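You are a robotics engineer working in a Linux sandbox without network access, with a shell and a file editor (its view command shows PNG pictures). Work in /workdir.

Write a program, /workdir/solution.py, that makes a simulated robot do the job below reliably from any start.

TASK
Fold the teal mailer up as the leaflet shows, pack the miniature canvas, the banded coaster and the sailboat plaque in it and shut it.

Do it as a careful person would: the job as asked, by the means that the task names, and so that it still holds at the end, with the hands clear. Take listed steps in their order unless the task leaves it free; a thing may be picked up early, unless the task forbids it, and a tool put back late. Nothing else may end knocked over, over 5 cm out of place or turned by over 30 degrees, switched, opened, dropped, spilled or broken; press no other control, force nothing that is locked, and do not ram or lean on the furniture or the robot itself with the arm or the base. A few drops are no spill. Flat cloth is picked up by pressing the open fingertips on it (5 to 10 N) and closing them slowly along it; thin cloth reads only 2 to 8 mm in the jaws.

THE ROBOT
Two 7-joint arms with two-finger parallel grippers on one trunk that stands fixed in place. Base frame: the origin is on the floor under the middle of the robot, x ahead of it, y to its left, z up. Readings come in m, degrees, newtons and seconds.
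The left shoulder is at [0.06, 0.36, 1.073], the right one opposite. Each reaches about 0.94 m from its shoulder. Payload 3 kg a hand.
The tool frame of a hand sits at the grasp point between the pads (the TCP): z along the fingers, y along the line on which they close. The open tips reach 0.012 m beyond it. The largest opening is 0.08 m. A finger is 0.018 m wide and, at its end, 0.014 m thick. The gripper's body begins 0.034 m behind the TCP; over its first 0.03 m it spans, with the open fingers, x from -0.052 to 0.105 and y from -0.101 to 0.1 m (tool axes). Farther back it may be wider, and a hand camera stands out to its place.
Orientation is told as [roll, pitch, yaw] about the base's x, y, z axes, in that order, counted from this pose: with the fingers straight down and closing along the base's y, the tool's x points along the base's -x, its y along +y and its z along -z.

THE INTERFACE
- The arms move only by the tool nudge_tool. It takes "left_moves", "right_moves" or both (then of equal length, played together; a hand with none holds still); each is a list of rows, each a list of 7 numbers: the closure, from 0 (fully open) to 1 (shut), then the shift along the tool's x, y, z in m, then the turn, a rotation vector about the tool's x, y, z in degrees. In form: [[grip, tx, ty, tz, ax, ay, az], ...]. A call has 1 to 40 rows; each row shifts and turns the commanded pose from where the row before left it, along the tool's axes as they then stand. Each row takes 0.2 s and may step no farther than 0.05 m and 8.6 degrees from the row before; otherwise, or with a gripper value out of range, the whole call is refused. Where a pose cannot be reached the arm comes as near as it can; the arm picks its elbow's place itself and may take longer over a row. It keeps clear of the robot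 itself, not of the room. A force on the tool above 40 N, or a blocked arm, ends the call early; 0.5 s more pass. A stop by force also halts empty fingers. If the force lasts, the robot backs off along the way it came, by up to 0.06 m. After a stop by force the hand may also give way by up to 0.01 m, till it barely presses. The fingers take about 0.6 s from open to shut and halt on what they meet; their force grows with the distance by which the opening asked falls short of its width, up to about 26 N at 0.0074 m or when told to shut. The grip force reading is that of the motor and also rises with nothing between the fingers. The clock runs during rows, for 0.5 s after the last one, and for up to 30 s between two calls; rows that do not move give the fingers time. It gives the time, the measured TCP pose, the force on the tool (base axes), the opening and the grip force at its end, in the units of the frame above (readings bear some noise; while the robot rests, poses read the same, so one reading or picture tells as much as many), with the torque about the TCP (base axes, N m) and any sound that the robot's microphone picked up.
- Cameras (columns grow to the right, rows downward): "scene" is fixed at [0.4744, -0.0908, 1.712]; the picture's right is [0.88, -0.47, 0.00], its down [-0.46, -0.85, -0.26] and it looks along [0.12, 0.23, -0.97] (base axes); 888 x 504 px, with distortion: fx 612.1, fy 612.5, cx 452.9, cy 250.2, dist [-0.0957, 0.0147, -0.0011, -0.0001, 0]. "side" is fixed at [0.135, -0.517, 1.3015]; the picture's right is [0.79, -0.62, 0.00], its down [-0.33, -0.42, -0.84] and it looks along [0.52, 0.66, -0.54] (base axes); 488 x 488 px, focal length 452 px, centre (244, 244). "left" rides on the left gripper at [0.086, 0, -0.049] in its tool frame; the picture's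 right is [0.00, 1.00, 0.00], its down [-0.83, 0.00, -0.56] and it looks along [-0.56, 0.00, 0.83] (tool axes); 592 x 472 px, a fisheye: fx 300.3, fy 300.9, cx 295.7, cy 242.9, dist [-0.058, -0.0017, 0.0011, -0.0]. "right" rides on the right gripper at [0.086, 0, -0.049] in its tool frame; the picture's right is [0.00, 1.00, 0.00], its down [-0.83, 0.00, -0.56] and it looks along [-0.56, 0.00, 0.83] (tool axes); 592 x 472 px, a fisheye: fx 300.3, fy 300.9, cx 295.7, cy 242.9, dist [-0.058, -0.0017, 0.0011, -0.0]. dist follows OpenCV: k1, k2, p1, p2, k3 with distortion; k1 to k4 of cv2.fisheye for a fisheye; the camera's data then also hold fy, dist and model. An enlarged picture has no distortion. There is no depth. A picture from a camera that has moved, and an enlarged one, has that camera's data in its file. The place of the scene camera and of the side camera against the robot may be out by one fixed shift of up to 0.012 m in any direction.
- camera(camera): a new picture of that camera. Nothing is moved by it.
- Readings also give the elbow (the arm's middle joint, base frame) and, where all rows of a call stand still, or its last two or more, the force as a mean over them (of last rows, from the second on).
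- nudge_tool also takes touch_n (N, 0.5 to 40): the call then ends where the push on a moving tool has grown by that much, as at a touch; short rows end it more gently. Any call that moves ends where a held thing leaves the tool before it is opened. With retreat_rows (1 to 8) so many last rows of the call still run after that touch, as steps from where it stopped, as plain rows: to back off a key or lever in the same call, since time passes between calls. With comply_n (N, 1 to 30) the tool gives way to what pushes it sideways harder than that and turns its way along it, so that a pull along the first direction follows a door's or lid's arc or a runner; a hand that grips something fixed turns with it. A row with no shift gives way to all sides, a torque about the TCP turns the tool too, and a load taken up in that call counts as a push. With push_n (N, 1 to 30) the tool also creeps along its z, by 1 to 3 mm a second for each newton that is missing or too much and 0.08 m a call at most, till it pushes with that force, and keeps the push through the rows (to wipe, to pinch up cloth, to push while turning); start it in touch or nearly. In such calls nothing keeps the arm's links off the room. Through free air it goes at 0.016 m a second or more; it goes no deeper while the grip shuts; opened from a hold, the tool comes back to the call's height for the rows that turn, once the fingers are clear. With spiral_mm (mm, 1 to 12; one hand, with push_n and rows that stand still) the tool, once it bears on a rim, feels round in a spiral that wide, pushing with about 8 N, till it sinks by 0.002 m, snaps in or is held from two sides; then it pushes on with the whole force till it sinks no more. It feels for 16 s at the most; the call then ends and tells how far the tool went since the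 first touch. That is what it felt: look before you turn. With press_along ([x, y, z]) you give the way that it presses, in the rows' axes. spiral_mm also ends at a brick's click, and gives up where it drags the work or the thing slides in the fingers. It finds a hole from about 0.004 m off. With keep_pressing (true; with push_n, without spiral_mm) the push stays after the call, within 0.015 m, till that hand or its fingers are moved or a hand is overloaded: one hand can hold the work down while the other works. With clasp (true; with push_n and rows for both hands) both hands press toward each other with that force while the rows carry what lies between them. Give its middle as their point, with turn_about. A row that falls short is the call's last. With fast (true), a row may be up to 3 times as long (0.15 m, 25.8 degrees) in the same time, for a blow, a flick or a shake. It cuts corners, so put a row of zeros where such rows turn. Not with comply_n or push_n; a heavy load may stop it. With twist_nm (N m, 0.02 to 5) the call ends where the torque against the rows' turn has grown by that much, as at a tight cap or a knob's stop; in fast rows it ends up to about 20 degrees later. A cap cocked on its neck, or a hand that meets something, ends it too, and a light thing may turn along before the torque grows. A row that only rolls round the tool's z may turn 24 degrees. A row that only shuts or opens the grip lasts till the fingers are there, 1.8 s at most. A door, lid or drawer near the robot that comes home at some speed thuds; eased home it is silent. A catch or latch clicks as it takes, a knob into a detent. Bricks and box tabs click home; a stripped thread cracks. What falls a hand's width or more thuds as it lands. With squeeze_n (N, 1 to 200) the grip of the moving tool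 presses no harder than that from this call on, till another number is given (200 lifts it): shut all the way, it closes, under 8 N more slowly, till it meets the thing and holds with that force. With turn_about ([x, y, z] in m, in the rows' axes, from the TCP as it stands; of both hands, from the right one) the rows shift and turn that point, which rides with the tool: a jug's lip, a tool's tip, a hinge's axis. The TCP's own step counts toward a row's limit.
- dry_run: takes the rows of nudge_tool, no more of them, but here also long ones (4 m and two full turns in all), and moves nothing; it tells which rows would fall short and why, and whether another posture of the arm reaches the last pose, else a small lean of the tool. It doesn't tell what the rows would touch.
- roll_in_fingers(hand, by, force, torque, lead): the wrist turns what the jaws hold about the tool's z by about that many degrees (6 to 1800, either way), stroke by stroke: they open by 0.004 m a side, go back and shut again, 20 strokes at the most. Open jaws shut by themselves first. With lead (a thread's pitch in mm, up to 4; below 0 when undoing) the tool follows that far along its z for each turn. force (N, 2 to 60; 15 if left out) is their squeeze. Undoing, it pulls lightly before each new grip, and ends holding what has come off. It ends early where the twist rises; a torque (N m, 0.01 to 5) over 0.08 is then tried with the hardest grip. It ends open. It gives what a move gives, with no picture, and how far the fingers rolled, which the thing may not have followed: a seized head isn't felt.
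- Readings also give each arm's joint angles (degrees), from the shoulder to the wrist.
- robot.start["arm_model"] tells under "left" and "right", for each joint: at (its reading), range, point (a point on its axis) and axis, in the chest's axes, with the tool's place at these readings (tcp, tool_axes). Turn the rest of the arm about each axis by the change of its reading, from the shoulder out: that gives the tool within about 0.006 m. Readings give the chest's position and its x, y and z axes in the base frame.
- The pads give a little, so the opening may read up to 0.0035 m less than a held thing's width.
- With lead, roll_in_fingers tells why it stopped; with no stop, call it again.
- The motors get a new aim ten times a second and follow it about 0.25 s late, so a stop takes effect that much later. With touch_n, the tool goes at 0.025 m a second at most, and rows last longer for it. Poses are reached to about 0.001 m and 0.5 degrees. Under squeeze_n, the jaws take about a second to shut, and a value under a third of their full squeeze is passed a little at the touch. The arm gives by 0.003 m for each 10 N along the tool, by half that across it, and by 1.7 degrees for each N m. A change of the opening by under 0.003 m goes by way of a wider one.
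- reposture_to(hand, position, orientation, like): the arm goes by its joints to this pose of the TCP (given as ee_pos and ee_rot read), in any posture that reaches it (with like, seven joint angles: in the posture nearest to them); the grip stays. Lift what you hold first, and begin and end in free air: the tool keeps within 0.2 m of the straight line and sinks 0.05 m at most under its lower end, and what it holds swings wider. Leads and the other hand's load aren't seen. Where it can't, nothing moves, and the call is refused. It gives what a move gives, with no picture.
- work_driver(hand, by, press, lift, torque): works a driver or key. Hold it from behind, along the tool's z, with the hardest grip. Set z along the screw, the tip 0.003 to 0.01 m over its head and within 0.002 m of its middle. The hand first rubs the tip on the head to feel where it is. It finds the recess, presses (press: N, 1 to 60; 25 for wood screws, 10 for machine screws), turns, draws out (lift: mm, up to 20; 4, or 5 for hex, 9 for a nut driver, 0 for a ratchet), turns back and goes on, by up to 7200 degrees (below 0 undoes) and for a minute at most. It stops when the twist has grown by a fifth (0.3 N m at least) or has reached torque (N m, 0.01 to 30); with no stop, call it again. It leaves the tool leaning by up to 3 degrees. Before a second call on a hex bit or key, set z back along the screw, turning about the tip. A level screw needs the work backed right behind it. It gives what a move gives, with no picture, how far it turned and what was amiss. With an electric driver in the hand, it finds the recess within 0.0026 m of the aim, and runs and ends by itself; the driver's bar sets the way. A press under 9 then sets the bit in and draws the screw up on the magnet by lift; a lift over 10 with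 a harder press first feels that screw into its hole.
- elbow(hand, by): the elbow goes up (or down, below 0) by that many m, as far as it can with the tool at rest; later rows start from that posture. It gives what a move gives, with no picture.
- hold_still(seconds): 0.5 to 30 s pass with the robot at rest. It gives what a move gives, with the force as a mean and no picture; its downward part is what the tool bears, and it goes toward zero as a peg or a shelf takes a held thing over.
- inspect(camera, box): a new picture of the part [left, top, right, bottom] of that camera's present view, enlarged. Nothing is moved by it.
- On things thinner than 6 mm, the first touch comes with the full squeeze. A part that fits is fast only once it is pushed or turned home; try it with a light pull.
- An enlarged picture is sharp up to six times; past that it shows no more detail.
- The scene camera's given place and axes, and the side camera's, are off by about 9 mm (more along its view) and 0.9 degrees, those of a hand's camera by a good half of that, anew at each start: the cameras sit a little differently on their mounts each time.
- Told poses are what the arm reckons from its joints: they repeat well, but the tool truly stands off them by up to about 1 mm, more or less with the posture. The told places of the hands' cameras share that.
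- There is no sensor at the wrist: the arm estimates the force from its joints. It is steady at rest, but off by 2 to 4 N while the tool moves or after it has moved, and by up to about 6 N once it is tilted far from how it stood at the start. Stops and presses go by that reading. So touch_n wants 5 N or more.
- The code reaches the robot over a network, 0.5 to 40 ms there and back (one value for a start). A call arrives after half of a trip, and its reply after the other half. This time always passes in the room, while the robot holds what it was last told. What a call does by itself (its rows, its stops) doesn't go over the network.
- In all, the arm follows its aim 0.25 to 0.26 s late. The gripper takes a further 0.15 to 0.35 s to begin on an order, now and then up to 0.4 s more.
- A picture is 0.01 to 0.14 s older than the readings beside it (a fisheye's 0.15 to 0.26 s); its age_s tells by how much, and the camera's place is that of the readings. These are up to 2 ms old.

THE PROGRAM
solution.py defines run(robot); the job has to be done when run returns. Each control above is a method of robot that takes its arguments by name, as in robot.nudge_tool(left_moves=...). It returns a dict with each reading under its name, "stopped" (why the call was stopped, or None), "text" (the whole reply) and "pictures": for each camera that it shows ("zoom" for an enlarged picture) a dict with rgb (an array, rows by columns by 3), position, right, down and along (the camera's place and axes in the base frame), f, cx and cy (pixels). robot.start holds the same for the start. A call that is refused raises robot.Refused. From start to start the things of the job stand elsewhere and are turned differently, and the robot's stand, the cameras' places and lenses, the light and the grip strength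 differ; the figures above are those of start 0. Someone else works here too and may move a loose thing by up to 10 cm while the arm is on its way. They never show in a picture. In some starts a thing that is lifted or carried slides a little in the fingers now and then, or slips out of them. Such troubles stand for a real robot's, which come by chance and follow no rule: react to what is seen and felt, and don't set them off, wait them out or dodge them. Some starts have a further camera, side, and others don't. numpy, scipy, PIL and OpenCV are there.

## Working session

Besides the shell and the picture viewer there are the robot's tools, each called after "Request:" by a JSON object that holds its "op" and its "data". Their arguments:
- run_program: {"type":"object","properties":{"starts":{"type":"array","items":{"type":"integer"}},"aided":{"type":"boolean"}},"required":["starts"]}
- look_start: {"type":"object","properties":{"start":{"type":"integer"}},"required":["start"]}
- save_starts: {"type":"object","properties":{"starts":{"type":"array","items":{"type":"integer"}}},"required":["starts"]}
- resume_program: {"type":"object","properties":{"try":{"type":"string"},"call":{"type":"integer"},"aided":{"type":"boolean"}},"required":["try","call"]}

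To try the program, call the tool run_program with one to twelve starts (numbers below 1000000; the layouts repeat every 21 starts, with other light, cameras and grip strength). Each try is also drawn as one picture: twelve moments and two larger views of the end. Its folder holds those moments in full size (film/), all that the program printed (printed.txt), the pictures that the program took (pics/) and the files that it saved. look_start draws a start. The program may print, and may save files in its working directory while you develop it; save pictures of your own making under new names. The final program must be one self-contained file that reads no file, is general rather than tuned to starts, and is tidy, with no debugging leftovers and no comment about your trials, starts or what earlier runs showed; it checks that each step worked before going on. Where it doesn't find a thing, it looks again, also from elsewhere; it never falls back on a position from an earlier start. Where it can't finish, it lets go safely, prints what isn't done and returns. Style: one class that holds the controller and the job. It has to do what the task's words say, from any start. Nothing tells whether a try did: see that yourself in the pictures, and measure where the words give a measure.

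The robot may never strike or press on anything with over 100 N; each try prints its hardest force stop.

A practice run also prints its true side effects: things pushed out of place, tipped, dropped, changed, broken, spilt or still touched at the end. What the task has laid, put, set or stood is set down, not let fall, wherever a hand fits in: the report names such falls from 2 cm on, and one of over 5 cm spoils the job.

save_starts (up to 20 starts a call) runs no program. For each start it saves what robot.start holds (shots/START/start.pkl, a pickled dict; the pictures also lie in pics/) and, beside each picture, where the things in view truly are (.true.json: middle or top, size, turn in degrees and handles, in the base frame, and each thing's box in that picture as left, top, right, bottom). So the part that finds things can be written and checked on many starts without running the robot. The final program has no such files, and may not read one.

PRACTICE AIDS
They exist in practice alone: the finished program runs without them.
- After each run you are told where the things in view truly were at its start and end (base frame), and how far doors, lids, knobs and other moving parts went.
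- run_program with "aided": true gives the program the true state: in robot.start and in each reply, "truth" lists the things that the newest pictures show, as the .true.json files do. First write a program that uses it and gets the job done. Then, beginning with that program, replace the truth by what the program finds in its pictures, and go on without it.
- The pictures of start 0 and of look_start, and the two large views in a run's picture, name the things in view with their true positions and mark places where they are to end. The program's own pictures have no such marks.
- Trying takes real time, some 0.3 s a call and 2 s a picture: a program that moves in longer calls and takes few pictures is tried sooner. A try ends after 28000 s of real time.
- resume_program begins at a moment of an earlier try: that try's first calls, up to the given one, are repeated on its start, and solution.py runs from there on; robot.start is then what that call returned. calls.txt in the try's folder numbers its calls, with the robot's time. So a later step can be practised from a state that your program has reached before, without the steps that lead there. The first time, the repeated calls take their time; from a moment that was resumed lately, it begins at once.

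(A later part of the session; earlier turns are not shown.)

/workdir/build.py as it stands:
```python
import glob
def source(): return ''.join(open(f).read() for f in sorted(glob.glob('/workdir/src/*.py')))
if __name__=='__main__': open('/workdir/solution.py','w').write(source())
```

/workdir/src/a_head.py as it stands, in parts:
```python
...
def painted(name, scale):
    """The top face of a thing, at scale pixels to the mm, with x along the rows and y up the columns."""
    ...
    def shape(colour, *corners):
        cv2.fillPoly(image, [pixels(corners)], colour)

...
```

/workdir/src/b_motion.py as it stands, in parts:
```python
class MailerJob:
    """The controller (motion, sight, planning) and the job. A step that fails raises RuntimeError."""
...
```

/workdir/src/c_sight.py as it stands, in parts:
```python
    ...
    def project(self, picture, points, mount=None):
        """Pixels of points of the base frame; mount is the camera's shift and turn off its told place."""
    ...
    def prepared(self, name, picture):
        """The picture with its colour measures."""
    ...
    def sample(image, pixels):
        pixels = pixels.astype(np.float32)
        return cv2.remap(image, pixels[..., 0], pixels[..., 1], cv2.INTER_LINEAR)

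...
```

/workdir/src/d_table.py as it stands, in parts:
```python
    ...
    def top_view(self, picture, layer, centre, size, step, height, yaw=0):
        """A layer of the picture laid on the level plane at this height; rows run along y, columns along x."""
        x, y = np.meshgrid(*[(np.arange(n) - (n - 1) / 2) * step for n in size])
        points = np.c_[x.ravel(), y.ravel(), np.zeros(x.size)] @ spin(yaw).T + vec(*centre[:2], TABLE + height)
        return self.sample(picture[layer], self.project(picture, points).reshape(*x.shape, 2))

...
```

Request:
{"op": "run_program", "data": {"starts": [11,5,16,0], "aided": true}}

```text
start 11: the program ran to its end; ended at 55 s after 40 calls; force stops 0; side effects: none; picture: runs/094_start11/film.png
truly, at the start (base frame, m): teal mailer middle [0.391, 0.138, 0.741], turned -91.0 degrees; miniature canvas middle [0.67, -0.128, 0.748], turned -156.0 degrees; teal mailer inside top [0.395, 0.138, 0.743], turned -91.0 degrees; banded coaster middle [0.64, -0.042, 0.748], turned 84.0 degrees; sailboat plaque middle [0.455, -0.146, 0.749], turned 91.0 degrees; teal mailer left back ear middle [0.478, 0.251, 0.741], turned to 0.0 degrees (shut 90.0, open 0.0); teal mailer left lid wing middle [0.564, 0.238, 0.741], turned to 0.0 degrees (shut 90.0, open 0.0); teal mailer left wall top middle [0.394, 0.293, 0.741], turned to 0.0 degrees (shut 90.0, open 0.0); teal mailer left outer wall middle [0.394, 0.261, 0.741], turned to -0.0 degrees (shut 90.0, open 0.0); teal mailer left inner wall middle [0.395, 0.325, 0.741], turned to 0.0 degrees (shut 90.0, open 0.0); teal mailer back wall middle [0.476, 0.136, 0.741], turned to -0.0 degrees (shut 90.0, open 0.0); teal mailer lid middle [0.56, 0.134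, 0.741], turned to -0.0 degrees (shut 90.0, open 0.0); holed disc middle [0.535, 0.459, 0.75], turned -90.0 degrees; teal mailer tuck flap middle [0.64, 0.132, 0.741], turned to -0.0 degrees (shut 90.0, open 0.0); top knob middle [0.37, 0.464, 0.76], turned -90.0 degrees; teal mailer left front ear middle [0.309, 0.255, 0.741], turned to -0.0 degrees (shut 90.0, open 0.0)
truly, at the end (base frame, m): teal mailer middle [0.371, 0.142, 0.742], turned -89.0 degrees; miniature canvas middle [0.67, -0.128, 0.748], turned -156.0 degrees; teal mailer inside top [0.375, 0.142, 0.743], turned -89.0 degrees; banded coaster middle [0.64, -0.042, 0.748], turned 84.0 degrees; sailboat plaque middle [0.455, -0.146, 0.749], turned 91.0 degrees; teal mailer left outer wall middle [0.37, 0.264, 0.741], turned to -0.0 degrees (shut 90.0, open 0.0); teal mailer left wall top middle [0.37, 0.296, 0.742], turned to 0.3 degrees (shut 90.0, open 0.0); teal mailer left inner wall middle [0.369, 0.328, 0.742], turned to -0.0 degrees (shut 90.0, open 0.0); teal mailer left back ear middle [0.454, 0.257, 0.742], turned to 0.1 degrees (shut 90.0, open 0.0); teal mailer left front ear middle [0.286, 0.255, 0.742], turned to 0.0 degrees (shut 90.0, open 0.0); teal mailer back wall middle [0.457, 0.143, 0.741], turned to 0.0 degrees (shut 90.0, open 0.0); teal mailer front wall middle [0.286, 0.141, 0.742], turned to 0.1 degrees (shut 90.0, open 0.0); teal mailer left lid wing middle [0.541, 0.247, 0.742], turned to 0.0 degrees (shut 90.0, open 0.0); top knob middle [0.37, 0.464, 0.76], turned -90.0 degrees; teal mailer lid middle [0.541, 0.144, 0.742], turned to 0.0 degrees (shut 90.0, open 0.0); spacer tube middle [0.37, 0.538, 0.787], turned -90.0 degrees
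truly, parts that move: teal mailer left back ear turns from 90 (shut) to 0 (open) degrees: 0 at the start, 0 to 0.1 on the way, 0.1 at the end; teal mailer left lid wing turns from 90 (shut) to 0 (open) degrees: 0 at the start, 0 to 0 on the way, 0 at the end; teal mailer left wall top turns from 90 (shut) to 0 (open) degrees: 0 at the start, 0 to 0.3 on the way, 0.3 at the end; teal mailer left outer wall turns from 90 (shut) to 0 (open) degrees: -0 at the start, -0 to -0 on the way, -0 at the end; teal mailer left inner wall turns from 90 (shut) to 0 (open) degrees: 0 at the start, 0 to 0 on the way, -0 at the end; teal mailer back wall turns from 90 (shut) to 0 (open) degrees: -0 at the start, -0 to -0 on the way, 0 at the end; teal mailer lid turns from 90 (shut) to 0 (open) degrees: -0 at the start, -0 to -0 on the way, 0 at the end; teal mailer tuck flap turns from 90 (shut) to 0 (open) degrees: -0 at the start, -0 to -0 on the way, -0 at the end
OK 55

start 5: the program ran to its end; ended at 108 s after 84 calls; force stops 0; side effects: none; picture: runs/094_start5/film.png
truly, at the start (base frame, m): teal mailer middle [0.668, 0.042, 0.741], turned -152.0 degrees; miniature canvas middle [0.689, -0.295, 0.748], turned 144.0 degrees; teal mailer inside top [0.67, 0.038, 0.743], turned -152.0 degrees; banded coaster middle [0.58, -0.223, 0.748], turned -61.0 degrees; sailboat plaque middle [0.435, -0.096, 0.749], turned 19.0 degrees; teal mailer right lid wing middle [0.658, -0.157, 0.741], turned to 0.0 degrees (shut 90.0, open 0.0); teal mailer tuck flap middle [0.787, -0.178, 0.741], turned to -0.0 degrees (shut 90.0, open 0.0); teal mailer right back ear middle [0.607, -0.087, 0.741], turned to 0.0 degrees (shut 90.0, open 0.0); teal mailer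 lid middle [0.749, -0.107, 0.741], turned to -0.0 degrees (shut 90.0, open 0.0); teal mailer right front ear middle [0.527, 0.061, 0.741], turned to -0.0 degrees (shut 90.0, open 0.0); teal mailer front wall middle [0.628, 0.117, 0.741], turned to 0.0 degrees (shut 90.0, open 0.0); mailer leaflet middle [0.944, -0.266, 0.873], turned -133.0 degrees; teal mailer right inner wall middle [0.504, -0.047, 0.741], turned to 0.0 degrees (shut 90.0, open 0.0); teal mailer back wall middle [0.709, -0.033, 0.741], turned to -0.0 degrees (shut 90.0, open 0.0); teal mailer right wall top middle [0.532, -0.032, 0.741], turned to 0.0 degrees (shut 90.0, open 0.0); teal mailer right outer wall middle [0.56, -0.016, 0.741], turned to -0.0 degrees (shut 90.0, open 0.0)
truly, at the end (base frame, m): teal mailer middle [0.668, 0.042, 0.741], turned -152.0 degrees; miniature canvas middle [0.689, -0.295, 0.748], turned 144.0 degrees; teal mailer inside top [0.67, 0.038, 0.743], turned -152.0 degrees; banded coaster middle [0.66, -0.351, 0.748], turned -16.0 degrees; sailboat plaque middle [0.435, -0.096, 0.749], turned 19.0 degrees; teal mailer right inner wall middle [0.504, -0.047, 0.741], turned to 0.0 degrees (shut 90.0, open 0.0); teal mailer right wall top middle [0.532, -0.032, 0.741], turned to 0.0 degrees (shut 90.0, open 0.0); teal mailer right outer wall middle [0.56, -0.016, 0.741], turned to -0.0 degrees (shut 90.0, open 0.0); teal mailer right back ear middle [0.607, -0.087, 0.741], turned to 0.0 degrees (shut 90.0, open 0.0); teal mailer right front ear middle [0.527, 0.061, 0.741], turned to -0.0 degrees (shut 90.0, open 0.0); teal mailer right lid wing middle [0.658, -0.157, 0.741], turned to 0.0 degrees (shut 90.0, open 0.0); teal mailer back wall middle [0.709, -0.033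, 0.741], turned to -0.0 degrees (shut 90.0, open 0.0); teal mailer front wall middle [0.628, 0.117, 0.741], turned to 0.0 degrees (shut 90.0, open 0.0); teal mailer lid middle [0.749, -0.107, 0.741], turned to -0.0 degrees (shut 90.0, open 0.0); teal mailer tuck flap middle [0.787, -0.178, 0.741], turned to -0.0 degrees (shut 90.0, open 0.0); teal mailer left back ear middle [0.809, 0.023, 0.741], turned to 0.0 degrees (shut 90.0, open 0.0)
truly, parts that move: teal mailer right lid wing turns from 90 (shut) to 0 (open) degrees: 0 at the start, 0 to 0 on the way, 0 at the end; teal mailer tuck flap turns from 90 (shut) to 0 (open) degrees: -0 at the start, -0 to -0 on the way, -0 at the end; teal mailer right back ear turns from 90 (shut) to 0 (open) degrees: 0 at the start, 0 to 0 on the way, 0 at the end; teal mailer lid turns from 90 (shut) to 0 (open) degrees: -0 at the start, -0 to -0 on the way, -0 at the end; teal mailer right front ear turns from 90 (shut) to 0 (open) degrees: -0 at the start, -0 to -0 on the way, -0 at the end; teal mailer front wall turns from 90 (shut) to 0 (open) degrees: 0 at the start, 0 to 0 on the way, 0 at the end; teal mailer right inner wall turns from 90 (shut) to 0 (open) degrees: 0 at the start, 0 to 0 on the way, 0 at the end; teal mailer back wall turns from 90 (shut) to 0 (open) degrees: -0 at the start, -0 to -0 on the way, -0 at the end
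FAILED clear_way 108 RuntimeError('the hand did not get over the plaque')

start 16: the program ran to its end; ended at 44 s after 25 calls; force stops 1, the hardest at 40 N; side effects: none; picture: runs/094_start16/film.png
truly, at the start (base frame, m): teal mailer middle [0.505, 0.123, 0.741], turned 40.0 degrees; miniature canvas middle [0.73, 0.046, 0.748], turned 128.0 degrees; teal mailer inside top [0.502, 0.126, 0.743], turned 40.0 degrees; banded coaster middle [0.589, -0.121, 0.748], turned 90.0 degrees; sailboat plaque middle [0.608, -0.039, 0.749], turned 149.0 degrees; teal mailer right back ear middle [0.538, 0.261, 0.741], turned to 0.0 degrees (shut 90.0, open 0.0); teal mailer right wall top middle [0.623, 0.223, 0.741], turned to 0.0 degrees (shut 90.0, open 0.0); teal mailer right outer wall middle [0.598, 0.202, 0.741], turned to -0.0 degrees (shut 90.0, open 0.0); teal mailer right inner wall middle [0.647, 0.243, 0.741], turned to 0.0 degrees (shut 90.0, open 0.0); teal mailer right lid wing middle [0.474, 0.32, 0.741], turned to 0.0 degrees (shut 90.0, open 0.0); teal mailer right front ear middle [0.647, 0.133, 0.741], turned to -0.0 degrees (shut 90.0, open 0.0); teal mailer back wall middle [0.45, 0.189, 0.741], turned to -0.0 degrees (shut 90.0, open 0.0); teal mailer left front ear middle [0.471, -0.015, 0.741], turned to -0.0 degrees (shut 90.0, open 0.0); teal mailer lid middle [0.396, 0.253, 0.741], turned to -0.0 degrees (shut 90.0, open 0.0); teal mailer front wall middle [0.56, 0.058, 0.741], turned to 0.0 degrees (shut 90.0, open 0.0); teal mailer tuck flap middle [0.344, 0.314, 0.741], turned to -0.0 degrees (shut 90.0, open 0.0)
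truly, at the end (base frame, m): teal mailer middle [0.491, 0.118, 0.742], turned 33.0 degrees; miniature canvas middle [0.73, 0.046, 0.748], turned 128.0 degrees; teal mailer inside top [0.489, 0.121, 0.743], turned 33.0 degrees; banded coaster middle [0.589, -0.121, 0.748], turned 90.0 degrees; sailboat plaque middle [0.608, -0.039, 0.749], turned 149.0 degrees; teal mailer right outer wall middle [0.593, 0.185, 0.741], turned to -0.0 degrees (shut 90.0, open 0.0); teal mailer right wall top middle [0.62, 0.203, 0.742], turned to 0.5 degrees (shut 90.0, open 0.0); teal mailer right inner wall middle [0.647, 0.221, 0.742], turned to -0.0 degrees (shut 90.0, open 0.0); teal mailer right back ear middle [0.541, 0.251, 0.742], turned to 0.1 degrees (shut 90.0, open 0.0); teal mailer right front ear middle [0.633, 0.111, 0.742], turned to 0.1 degrees (shut 90.0, open 0.0); teal mailer back wall middle [0.444, 0.19, 0.742], turned to 0.0 degrees (shut 90.0, open 0.0); teal mailer front wall middle [0.538, 0.047, 0.742], turned to 0.1 degrees (shut 90.0, open 0.0); teal mailer right lid wing middle [0.484, 0.317, 0.742], turned to 0.1 degrees (shut 90.0, open 0.0); teal mailer lid middle [0.398, 0.26, 0.742], turned to -0.0 degrees (shut 90.0, open 0.0); teal mailer left outer wall middle [0.389, 0.051, 0.742], turned to 0.0 degrees (shut 90.0, open 0.0); teal mailer left back ear middle [0.349, 0.125, 0.742], turned to 0.0 degrees (shut 90.0, open 0.0)
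truly, parts that move: teal mailer right back ear turns from 90 (shut) to 0 (open) degrees: 0 at the start, 0 to 0.1 on the way, 0.1 at the end; teal mailer right wall top turns from 90 (shut) to 0 (open) degrees: 0 at the start, 0 to 0.5 on the way, 0.5 at the end; teal mailer right outer wall turns from 90 (shut) to 0 (open) degrees: -0 at the start, -0 to -0 on the way, -0 at the end; teal mailer right inner wall turns from 90 (shut) to 0 (open) degrees: 0 at the start, 0 to 0 on the way, -0 at the end; teal mailer right lid wing turns from 90 (shut) to 0 (open) degrees: 0 at the start, 0 to 0.1 on the way, 0.1 at the end; teal mailer right front ear turns from 90 (shut) to 0 (open) degrees: -0 at the start, -0 to 0.1 on the way, 0.1 at the end; teal mailer back wall turns from 90 (shut) to 0 (open) degrees: -0 at the start, -0 to -0 on the way, 0 at the end; teal mailer left front ear turns from 90 (shut) to 0 (open) degrees: -0 at the start, -0 to -0 on the way, -0 at the end
FAILED slide_to_brink 44 RuntimeError('stopped in row 10 (left hand): the force on the tool passed its limit at 40 N (the readings are from after the stop); the commanded pose is now the measured one')

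start 0: the program ran to its end; ended at 70 s after 50 calls; force stops 0; side effects: none; picture: runs/094_start0/film.png
truly, at the start (base frame, m): teal mailer middle [0.53, 0.16, 0.741], turned -85.0 degrees; miniature canvas middle [0.781, -0.11, 0.748], turned -43.0 degrees; teal mailer inside top [0.534, 0.161, 0.743], turned -85.0 degrees; banded coaster middle [0.53, -0.142, 0.748], turned 116.0 degrees; sailboat plaque middle [0.678, -0.086, 0.749], turned -98.0 degrees; teal mailer front wall middle [0.445, 0.153, 0.741], turned to 0.0 degrees (shut 90.0, open 0.0); teal mailer left outer wall middle [0.52, 0.282, 0.741], turned to -0.0 degrees (shut 90.0, open 0.0); teal mailer back wall middle [0.615, 0.168, 0.741], turned to -0.0 degrees (shut 90.0, open 0.0); teal mailer left front ear middle [0.437, 0.268, 0.741], turned to -0.0 degrees (shut 90.0, open 0.0); teal mailer left back ear middle [0.604, 0.282, 0.741], turned to 0.0 degrees (shut 90.0, open 0.0); teal mailer left wall top middle [0.517, 0.315, 0.741], turned to 0.0 degrees (shut 90.0, open 0.0); teal mailer right outer wall middle [0.54, 0.038, 0.741], turned to -0.0 degrees (shut 90.0, open 0.0); teal mailer left inner wall middle [0.514, 0.346, 0.741], turned to 0.0 degrees (shut 90.0, open 0.0); teal mailer right front ear middle [0.456, 0.039, 0.741], turned to -0.0 degrees (shut 90.0, open 0.0); teal mailer right back ear middle [0.624, 0.053, 0.741], turned to 0.0 degrees (shut 90.0, open 0.0); teal mailer lid middle [0.699, 0.175, 0.741], turned to -0.0 degrees (shut 90.0, open 0.0)
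truly, at the end (base frame, m): teal mailer middle [0.471, 0.139, 0.742], turned -90.0 degrees; miniature canvas middle [0.781, -0.11, 0.748], turned -43.0 degrees; teal mailer inside top [0.475, 0.139, 0.743], turned -90.0 degrees; banded coaster middle [0.53, -0.142, 0.748], turned 116.0 degrees; sailboat plaque middle [0.678, -0.086, 0.749], turned -98.0 degrees; teal mailer left outer wall middle [0.47, 0.262, 0.742], turned to -0.0 degrees (shut 90.0, open 0.0); teal mailer left wall top middle [0.47, 0.294, 0.742], turned to 0.4 degrees (shut 90.0, open 0.0); teal mailer left inner wall middle [0.47, 0.326, 0.742], turned to -0.0 degrees (shut 90.0, open 0.0); teal mailer left back ear middle [0.554, 0.255, 0.742], turned to 0.1 degrees (shut 90.0, open 0.0); teal mailer left front ear middle [0.386, 0.254, 0.742], turned to 0.0 degrees (shut 90.0, open 0.0); teal mailer back wall middle [0.556, 0.14, 0.742], turned to 0.0 degrees (shut 90.0, open 0.0); teal mailer front wall middle [0.385, 0.139, 0.742], turned to 0.1 degrees (shut 90.0, open 0.0); top knob middle [0.47, 0.464, 0.76], turned -90.0 degrees; teal mailer left lid wing middle [0.64, 0.244, 0.742], turned to 0.0 degrees (shut 90.0, open 0.0); teal mailer lid middle [0.64, 0.14, 0.742], turned to 0.0 degrees (shut 90.0, open 0.0); spacer tube middle [0.47, 0.538, 0.787], turned -90.0 degrees
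truly, parts that move: teal mailer front wall turns from 90 (shut) to 0 (open) degrees: 0 at the start, 0 to 0.1 on the way, 0.1 at the end; teal mailer left outer wall turns from 90 (shut) to 0 (open) degrees: -0 at the start, -0 to -0 on the way, -0 at the end; teal mailer back wall turns from 90 (shut) to 0 (open) degrees: -0 at the start, -0 to -0 on the way, 0 at the end; teal mailer left front ear turns from 90 (shut) to 0 (open) degrees: -0 at the start, -0 to -0 on the way, 0 at the end; teal mailer left back ear turns from 90 (shut) to 0 (open) degrees: 0 at the start, 0 to 0.1 on the way, 0.1 at the end; teal mailer left wall top turns from 90 (shut) to 0 (open) degrees: 0 at the start, 0 to 0.4 on the way, 0.4 at the end; teal mailer right outer wall turns from 90 (shut) to 0 (open) degrees: -0 at the start, -0 to -0 on the way, 0 at the end; teal mailer left inner wall turns from 90 (shut) to 0 (open) degrees: 0 at the start, 0 to 0 on the way, -0 at the end
OK 70
```

```bash
cd /workdir; grep -v "^ \|Trace" runs/094_start5/log.txt | sed 's/ q\[.*\]//' | tail -42 | cut -c1-170; grep -v "^ \|Trace" runs/094_start16/log.txt | tail -9 | cut -c1-260; grep -h FIT runs/094_start{0,11}/log.txt
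```

```text
[25 #20] CHECKPOINT survey 20 {'x': 668, 'y': 42, 'yaw': -62}
[25 #20] PLAN [668.7682  42.2378 -61.7137] [585.1839  65.3544 -45.    ] [450. -20.   0.] [590. -70.   0.] [(array([ 0.7071, -0.7071]), np.float64(281.0749455216527)), (ar
[32 #21]   travel<approach |R [ 191 -204 110] F[-1 1 0] op72.0
[33 #23] THING coaster [ 579.5 -222.5    0. ] [-0.5  0.5 61. ]
[34 #24]   approach<pick |R [ 191 -204 35] F[-1 0 0] op72.0
[35 #26] THING coaster [ 581. -222.    0.] [ 1.  1. 61.]
[36 #27]   pick<park |R [ 191 -203 27] F[-1 1 -2] op72.0
[39 #28]   pick<park |R [ 191 -202 3] F[0 1 0] op72.0
[40 #29]   pick<park |R [ 191 -203 3] F[-2 0 -1] op52.1
[41 #30]   carry<pick |R [ 191 -203 29] F[-2 1 0] op52.1
[43 #31]   carry<park |R [ 341 -193 29] F[-3 2 -1] op52.1
[44 #32]   carry<set_down |R [ 342 -194 15] F[0 0 0] op52.1
[46 #33]   carry<set_down |R [ 342 -194 3] F[0 0 0] op52.1 stopped in row 9 (right hand): the force on the tool changed by as much as was asked; the commanded pose now l
[48 #34]   stay<set_down |R [ 342 -194 3] F[ 0 -1 0] op72.0
[49 #35]   lift<park |R [ 342 -194 62] F[ 0 1 -1] op72.0
[52 #36]   travel<approach |R [ 11 -272 113] F[0 2 0] op80.0
[52 #38] THING plaque None 
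[55 #39]   rest<search_thing |R [ 261 -446 280] F[ 0 1 -1] op80.0
[56 #43] THING plaque [435.2706 -95.5973  19.    ] [0.2706 0.4027 0.    ]
[61 #44]   travel<approach |R [ 11 -272 110] F[-2 -1 -1] op80.0
[62 #46] THING plaque None 
[64 #47]   rest<search_thing |R [ 262 -446 280] F[-1 0 0] op80.0
[66 #51] THING plaque [435.2706 -95.5973  19.    ] [0.2706 0.4027 0.    ]
[70 #52]   travel<approach |R [ 11 -271 110] F[ 0 0 -1] op80.0
[71 #54] THING plaque None 
[74 #55]   rest<search_thing |R [ 262 -447 279] F[ 0 0 -2] op80.0
[75 #59] THING plaque [435.2706 -95.5973  19.    ] [0.2706 0.4027 0.    ]
[80 #60]   travel<approach |R [ 11 -270 111] F[1 1 1] op80.0
[81 #62] THING plaque None 
[83 #63]   rest<search_thing |R [ 261 -446 279] F[-1 1 0] op80.0
[84 #67] THING plaque [435.2706 -95.5973  19.    ] [0.2706 0.4027 0.    ]
[89 #68]   travel<approach |R [ 11 -272 110] F[0 0 0] op80.0
[90 #70] THING plaque None 
[92 #71]   rest<search_thing |R [ 262 -445 281] F[1 0 1] op80.0
[93 #75] THING plaque [435.2706 -95.5973  19.    ] [0.2706 0.4027 0.    ]
[98 #76]   travel<approach |R [ 11 -272 109] F[ 1 -1 1] op80.0
[99 #78] THING plaque None 
[102 #79]   rest<search_thing |R [ 262 -446 280] F[0 0 1] op80.0
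[103 #83] THING plaque [435.2706 -95.5973  19.    ] [0.2706 0.4027 0.    ]
[108 #84]   travel<approach |R [ 10 -270 112] F[ 0 1 -1] op80.0
RuntimeError: the hand did not get over the plaque

[24 #20] PLAN [505.2969 122.2678 130.1245] [416.5 160.    0. ] [410. 160.   0.] [490.  90.   0.] [(array([ 0., -1.]), np.float64(-647.5)), (array([1., 0.]), np.float64(330.0)), (array([0., 1.]), np.float64(-169.99999999999997))]
[24 #20] CHECKPOINT clear_way 20 {'x': 505, 'y': 123, 'yaw': 130, 'B': 0, 'eRB': 0, 'lid': 0, 'wL': 0, 'wR': 0, 'tuck': 0}
[37 #21]   travel<slide_to_brink |L [ -2 -112 30] F[ 0 1 -1] op79.9 q[ 8 32 7 120 8 34 48] left joints allow a turn about the tool's z of: [300.0, -100.0]
[38 #22]   press<slide_to_brink |L [ 0 -113 10] F[-1 2 -1] op79.9 q[ 9 35 7 119 8 32 48] left joints allow a turn about the tool's z of: [300.0, -100.0]
[40 #23]   press<slide_to_brink |L [ 0 -113 5] F[-1 1 0] op79.9 q[ 9 36 7 119 8 31 48] left joints allow a turn about the tool's z of: [300.0, -100.0] stopped in row 9 (left hand): the force on the tool changed by as much as was asked; the commanded pose now l
[42 #24]   stay<press |L [ 0 -113 4] F[2 4 9] op79.9 q[ 9 36 7 119 8 31 48] left joints allow a turn about the tool's z of: [300.0, -100.0]
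[44 #25]   slide_to_brink<<module> |L [ -5 -93 5] F[ 2 0 -1] op79.9 q[ 10 36 8 119 5 32 42] left joints allow a turn about the tool's z of: [290.0, -110.0] stopped in row 10 (left hand): the force on the tool passed its limit at 40 N (the readings are from aft
RuntimeError: stopped in row 10 (left hand): the force on the tool passed its limit at 40 N (the readings are from after the stop); the commanded pose is now the measured one

[24 #20] FIT <module> 2260/2380 x=530(-0.2) y=160(-0.3) yaw=5(-0.1) 0.6s
[42 #30] FIT slide_to_brink 672/689 x=489(-0.3) y=143(-1.3) yaw=5(+0.0) 0.0s
[56 #40] FIT slide_to_brink 670/684 x=475(-0.7) y=140(-0.8) yaw=2(+0.3) 0.1s
[70 #50] FIT slide_to_brink 670/687 x=470(-0.9) y=139(-0.3) yaw=0(+0.3) 0.1s
[24 #20] FIT <module> 2297/2383 x=389(-1.5) y=137(-0.8) yaw=-1(-0.3) 0.6s
[41 #30] FIT slide_to_brink 645/684 x=375(-1.2) y=138(-1.0) yaw=1(+0.0) 0.0s
[55 #40] FIT slide_to_brink 646/684 x=370(-0.9) y=140(-1.8) yaw=1(-0.3) 0.0s
```

```bash
cd /workdir; ls runs/094_start5/pics | tr '\n' ' ' | cut -c1-600; python3 - <<'E'
import cv2,glob,numpy as np
f=sorted(glob.glob('runs/094_start5/pics/*right.png')); g=sorted(glob.glob('runs/094_start5/pics/*scene.png'))
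a=cv2.imread(f[-1]); b=cv2.resize(cv2.imread(g[-1]),(832,472)); cv2.imwrite('v/a.png',np.hstack([a,b]))
E
```

```text
000_left.json 000_left.png 000_right.json 000_right.png 000_scene.json 000_scene.png 000_side.json 000_side.png 003_left.json 003_left.png 004_right.json 004_right.png 008_left.json 008_left.png 011_left.json 011_left.png 016_right.json 016_right.png 020_right.json 020_right.png 023_scene.json 023_scene.png 027_right.json 027_right.png 030_right.json 030_right.png 045_right.json 045_right.png 048_scene.json 048_scene.png 049_right.json 049_right.png 050_left.json 050_left.png 054_right.json 054_right.png 057_scene.json 057_scene.png 058_right.json 058_right.png 059_left.json 059_left.png 063_r
```

View /workdir/v/a.png

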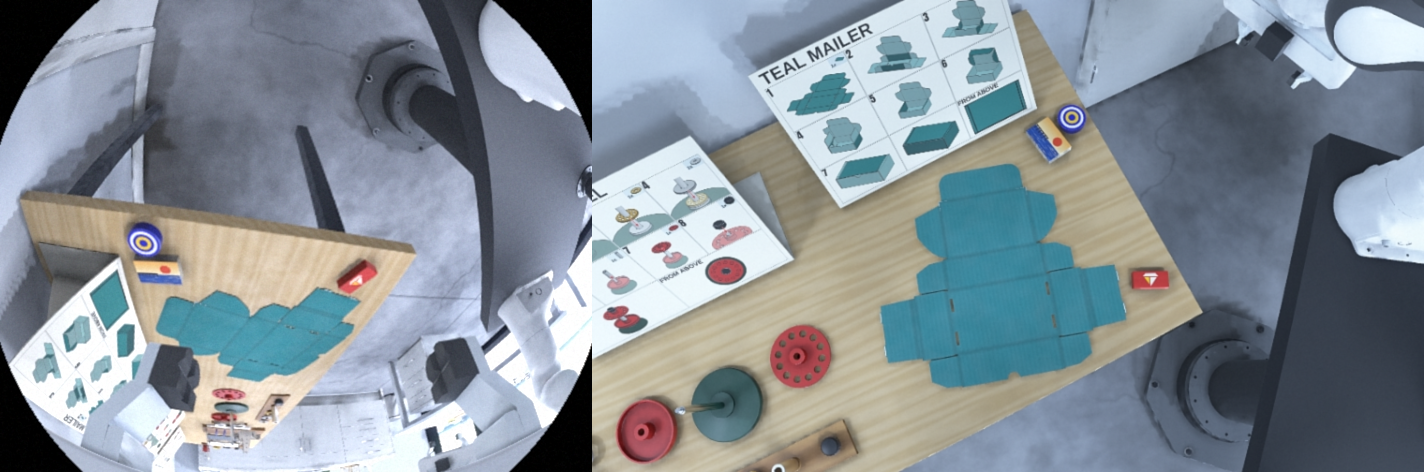

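```bash
cd /workdir; cat > t.py <<'E'
import pickle,json,types,dev,cv2,numpy as np
from dev import *
s=MailerJob(types.SimpleNamespace(start={})); s.__dict__.update(pickle.load(open('runs/094_start5/ck_survey.pkl','rb')))
j=json.load(open('runs/094_start5/pics/045_right.json')); j['rgb']=cv2.imread('runs/094_start5/pics/045_right.png')[...,::-1].copy(); print(j.keys())
p=s.prepared('right',j); pl=s.things['plaque']; print(pl)
v=s.top_view(p,'smooth',pl,(300,300),1,18,pl[2]); 
t=painted('plaque',1); sc=cv2.matchTemplate(v+1e-3,t,cv2.TM_CCOEFF_NORMED); print(cv2.minMaxLoc(sc))
v[:t.shape[0],:t.shape[1]]=t
cv2.imwrite('v/a.png',np.hstack([j['rgb'],cv2.resize(v.astype(np.uint8),(472,472))])[...,::-1])
E
python3 t.py
```

```text
dict_keys(['position', 'right', 'down', 'along', 'f', 'cx', 'cy', 'fy', 'dist', 'model', 'age_s', 'rgb'])
[435.2706 -95.5973  19.    ]
(-0.37290242314338684, 0.6432650089263916, (223, 132), (114, 131))
```

View /workdir/v/a.png

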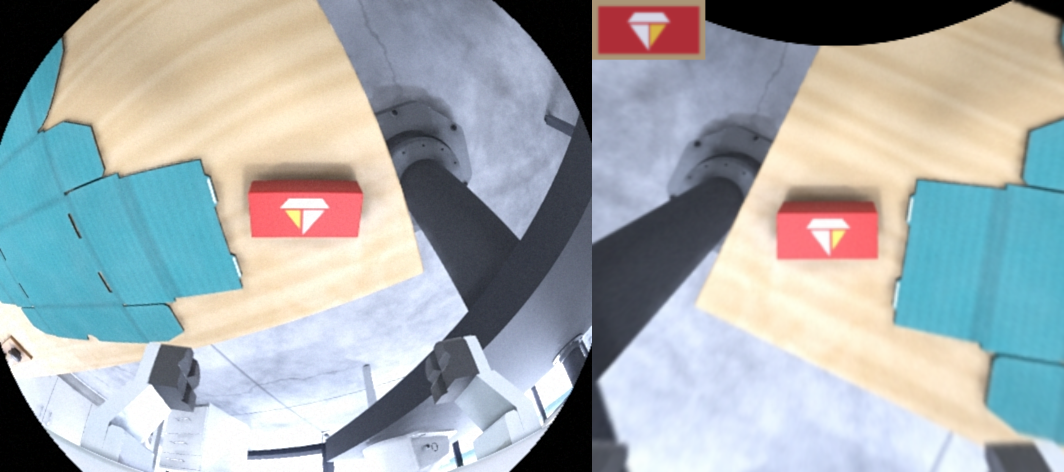

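```bash
cd /workdir; cat > t.py <<'E'
import pickle,json,types,dev,cv2,numpy as np,glob
from dev import *
s=MailerJob(types.SimpleNamespace(start={}))
cases=[]
for n in (11,5,16,19):
    out,th=pickle.load(open(f'runs/093_start{n}/views.pkl','rb'))
    for i in (1,5,6,7): cases.append((s.prepared(*out[i]),th))
th5=pickle.load(open(f'runs/093_start5/views.pkl','rb'))[1]
for f in ('027','030','045'):
    j=json.load(open(f'runs/094_start5/pics/{f}_right.json')); j['rgb']=cv2.imread(f'runs/094_start5/pics/{f}_right.png')[...,::-1].copy(); cases.append((s.prepared('right',j),{k:v for k,v in th5.items() if k.endswith('plaque' if f=='045' else 'coaster')}))
Ms={'rgb':np.eye(3),'opp':np.array([[.33,.33,.33],[1,-1,0],[0,1,-1]]),'opp2':np.array([[.2,.2,.2],[1,-1,0],[0,1,-1]])}
for name in THINGS:
  for mn,M in Ms.items():
   for crop in ((0,0),(1,1)) if name=='plaque' else ((0,0),):
    T=painted(name,1/3); T=T[crop[0]:len(T)-crop[0],crop[1]:T.shape[1]-crop[1]]; T=np.ascontiguousarray(T@M.T,np.float32); tr=[];fa=[]
    for p,th in cases:
        t=[v for k,v in th.items() if k.endswith(name)]
        if not t: continue
        c=vec(*t[0]['centre'][:2])*1000; px=s.project(p,vec(*c,757)[None])
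        vis=s.sample(p['clear'],px[None])[0,0]>.9; bt=bf=-1
        for yaw in np.arange(0,360,15)+t[0]['yaw'] if name!='coaster' else [0]:
            v=(s.top_view(p,'smooth',c,np.array(T.shape[1::-1])+260,3,17,yaw)@M.T).astype(np.float32); sc=cv2.matchTemplate(v+1e-3,T,cv2.TM_CCOEFF_NORMED); sc*=sc<.999
            bt=max(bt,sc[125:136,125:136].max()); sc[115:146,115:146]=0; bf=max(bf,sc.max())
        if vis: tr.append(bt)
        fa.append(bf)
    print(name,mn,crop,np.round(np.sort(tr)[:6]*100).astype(int),np.round(np.sort(fa)[-4:]*100).astype(int))
E
python3 t.py
```

```text
coaster rgb (0, 0) [13 24 56 64 72 75] [41 41 41 44]
coaster opp (0, 0) [13 21 60 66 75 79] [31 31 31 32]
coaster opp2 (0, 0) [14 19 62 67 77 80] [28 28 30 32]
plaque rgb (0, 0) [47 47 54 57 58 60] [58 58 60 60]
plaque rgb (1, 1) [49 54 59 69 73 80] [69 70 71 71]
plaque opp (0, 0) [32 43 45 65 69 73] [42 44 44 48]
plaque opp (1, 1) [31 43 46 67 77 84] [58 58 59 59]
plaque opp2 (0, 0) [35 41 44 69 79 79] [45 46 48 49]
plaque opp2 (1, 1) [34 36 44 67 79 85] [55 56 56 57]
canvas rgb (0, 0) [47 63 64 70 86 93] [89 89 90 91]
canvas opp (0, 0) [51 70 73 76 88 95] [89 91 91 91]
canvas opp2 (0, 0) [70 74 82 83 90 95] [91 92 92 92]
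```

```bash
cd /workdir; python3 - <<'E'
s=open('t.py').read()
s=s[:s.index("Ms={")]+'''
M=np.array([[.2,.2,.2],[1,-1,0],[0,1,-1]],np.float32)
def hp(v,sg): 
    v=(v@M.T).astype(np.float32); return v-cv2.GaussianBlur(v,(0,0),sg) if sg else v
for name in THINGS:
  for sg in (0,2,4):
   for mode in ('all','mean'):
    T=painted(name,1/3); 
    P=np.pad(T,((8,8),(8,8),(0,0))); P[:]=(190,165,130); P[8:-8,8:-8]=T; b=6 if name=='canvas' else 8
    T=np.ascontiguousarray(hp(P,sg)[b:-b,b:-b]); tr=[];fa=[]
    for p,th in cases:
        t=[v for k,v in th.items() if k.endswith(name)]
        if not t: continue
        c=vec(*t[0]['centre'][:2])*1000; px=s.project(p,vec(*c,757)[None])
        vis=s.sample(p['clear'],px[None])[0,0]>.9; bt=bf=-1
        for yaw in np.arange(0,360,15)+t[0]['yaw'] if name!='coaster' else [0]:
            v=hp(s.top_view(p,'smooth',c,np.array(T.shape[1::-1])+260,3,17,yaw),sg)
            sc=cv2.matchTemplate(v+1e-3,T,cv2.TM_CCOEFF_NORMED) if mode=='all' else np.mean([cv2.matchTemplate(v[...,i]+1e-3,T[...,i].copy(),cv2.TM_CCOEFF_NORMED) for i in range(3)],0); sc*=sc<.99
            bt=max(bt,sc[125:136,125:136].max()); sc[115:146,115:146]=0; bf=max(bf,sc.max())
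        if vis: tr.append(bt)
        fa.append(bf)
    print(name,sg,mode,np.round(np.sort(tr)[:8]*100).astype(int),np.round(np.sort(fa)[-4:]*100).astype(int))
'''
open('t.py','w').write(s)
E
python3 t.py
```

```text
coaster 0 all [14 19 62 67 77 80 81 85] [28 28 30 32]
coaster 0 mean [21 21 64 70 79 81 82 86] [42 57 67 68]
coaster 2 all [17 17 54 71 74 77 78 81] [32 32 33 34]
coaster 2 mean [19 21 55 73 76 78 79 83] [34 34 35 35]
coaster 4 all [19 21 61 74 78 81 82 85] [41 41 41 42]
coaster 4 mean [17 26 63 75 81 81 83 86] [43 43 44 45]
plaque 0 all [35 41 44 69 79 79 80 86] [45 46 48 49]
plaque 0 mean [26 52 53 71 72 79 80 84] [77 78 78 80]
plaque 2 all [34 35 54 73 75 81 82 84] [39 41 41 46]
plaque 2 mean [23 44 63 72 78 81 84 85] [36 37 37 39]
plaque 4 all [45 45 52 75 82 86 87 87] [46 47 48 48]
plaque 4 mean [27 54 64 78 78 85 87 87] [44 45 45 49]
canvas 0 all [61 65 70 72 87 89 91 93] [71 74 80 87]
canvas 0 mean [51 53 63 72 76 86 88 88] [74 74 75 79]
canvas 2 all [30 47 48 56 63 63 67 72] [43 47 47 59]
canvas 2 mean [36 52 55 58 60 63 70 74] [51 52 52 54]
canvas 4 all [42 62 67 74 77 78 83 85] [55 56 60 76]
canvas 4 mean [47 65 65 67 69 80 81 84] [59 59 59 65]
```

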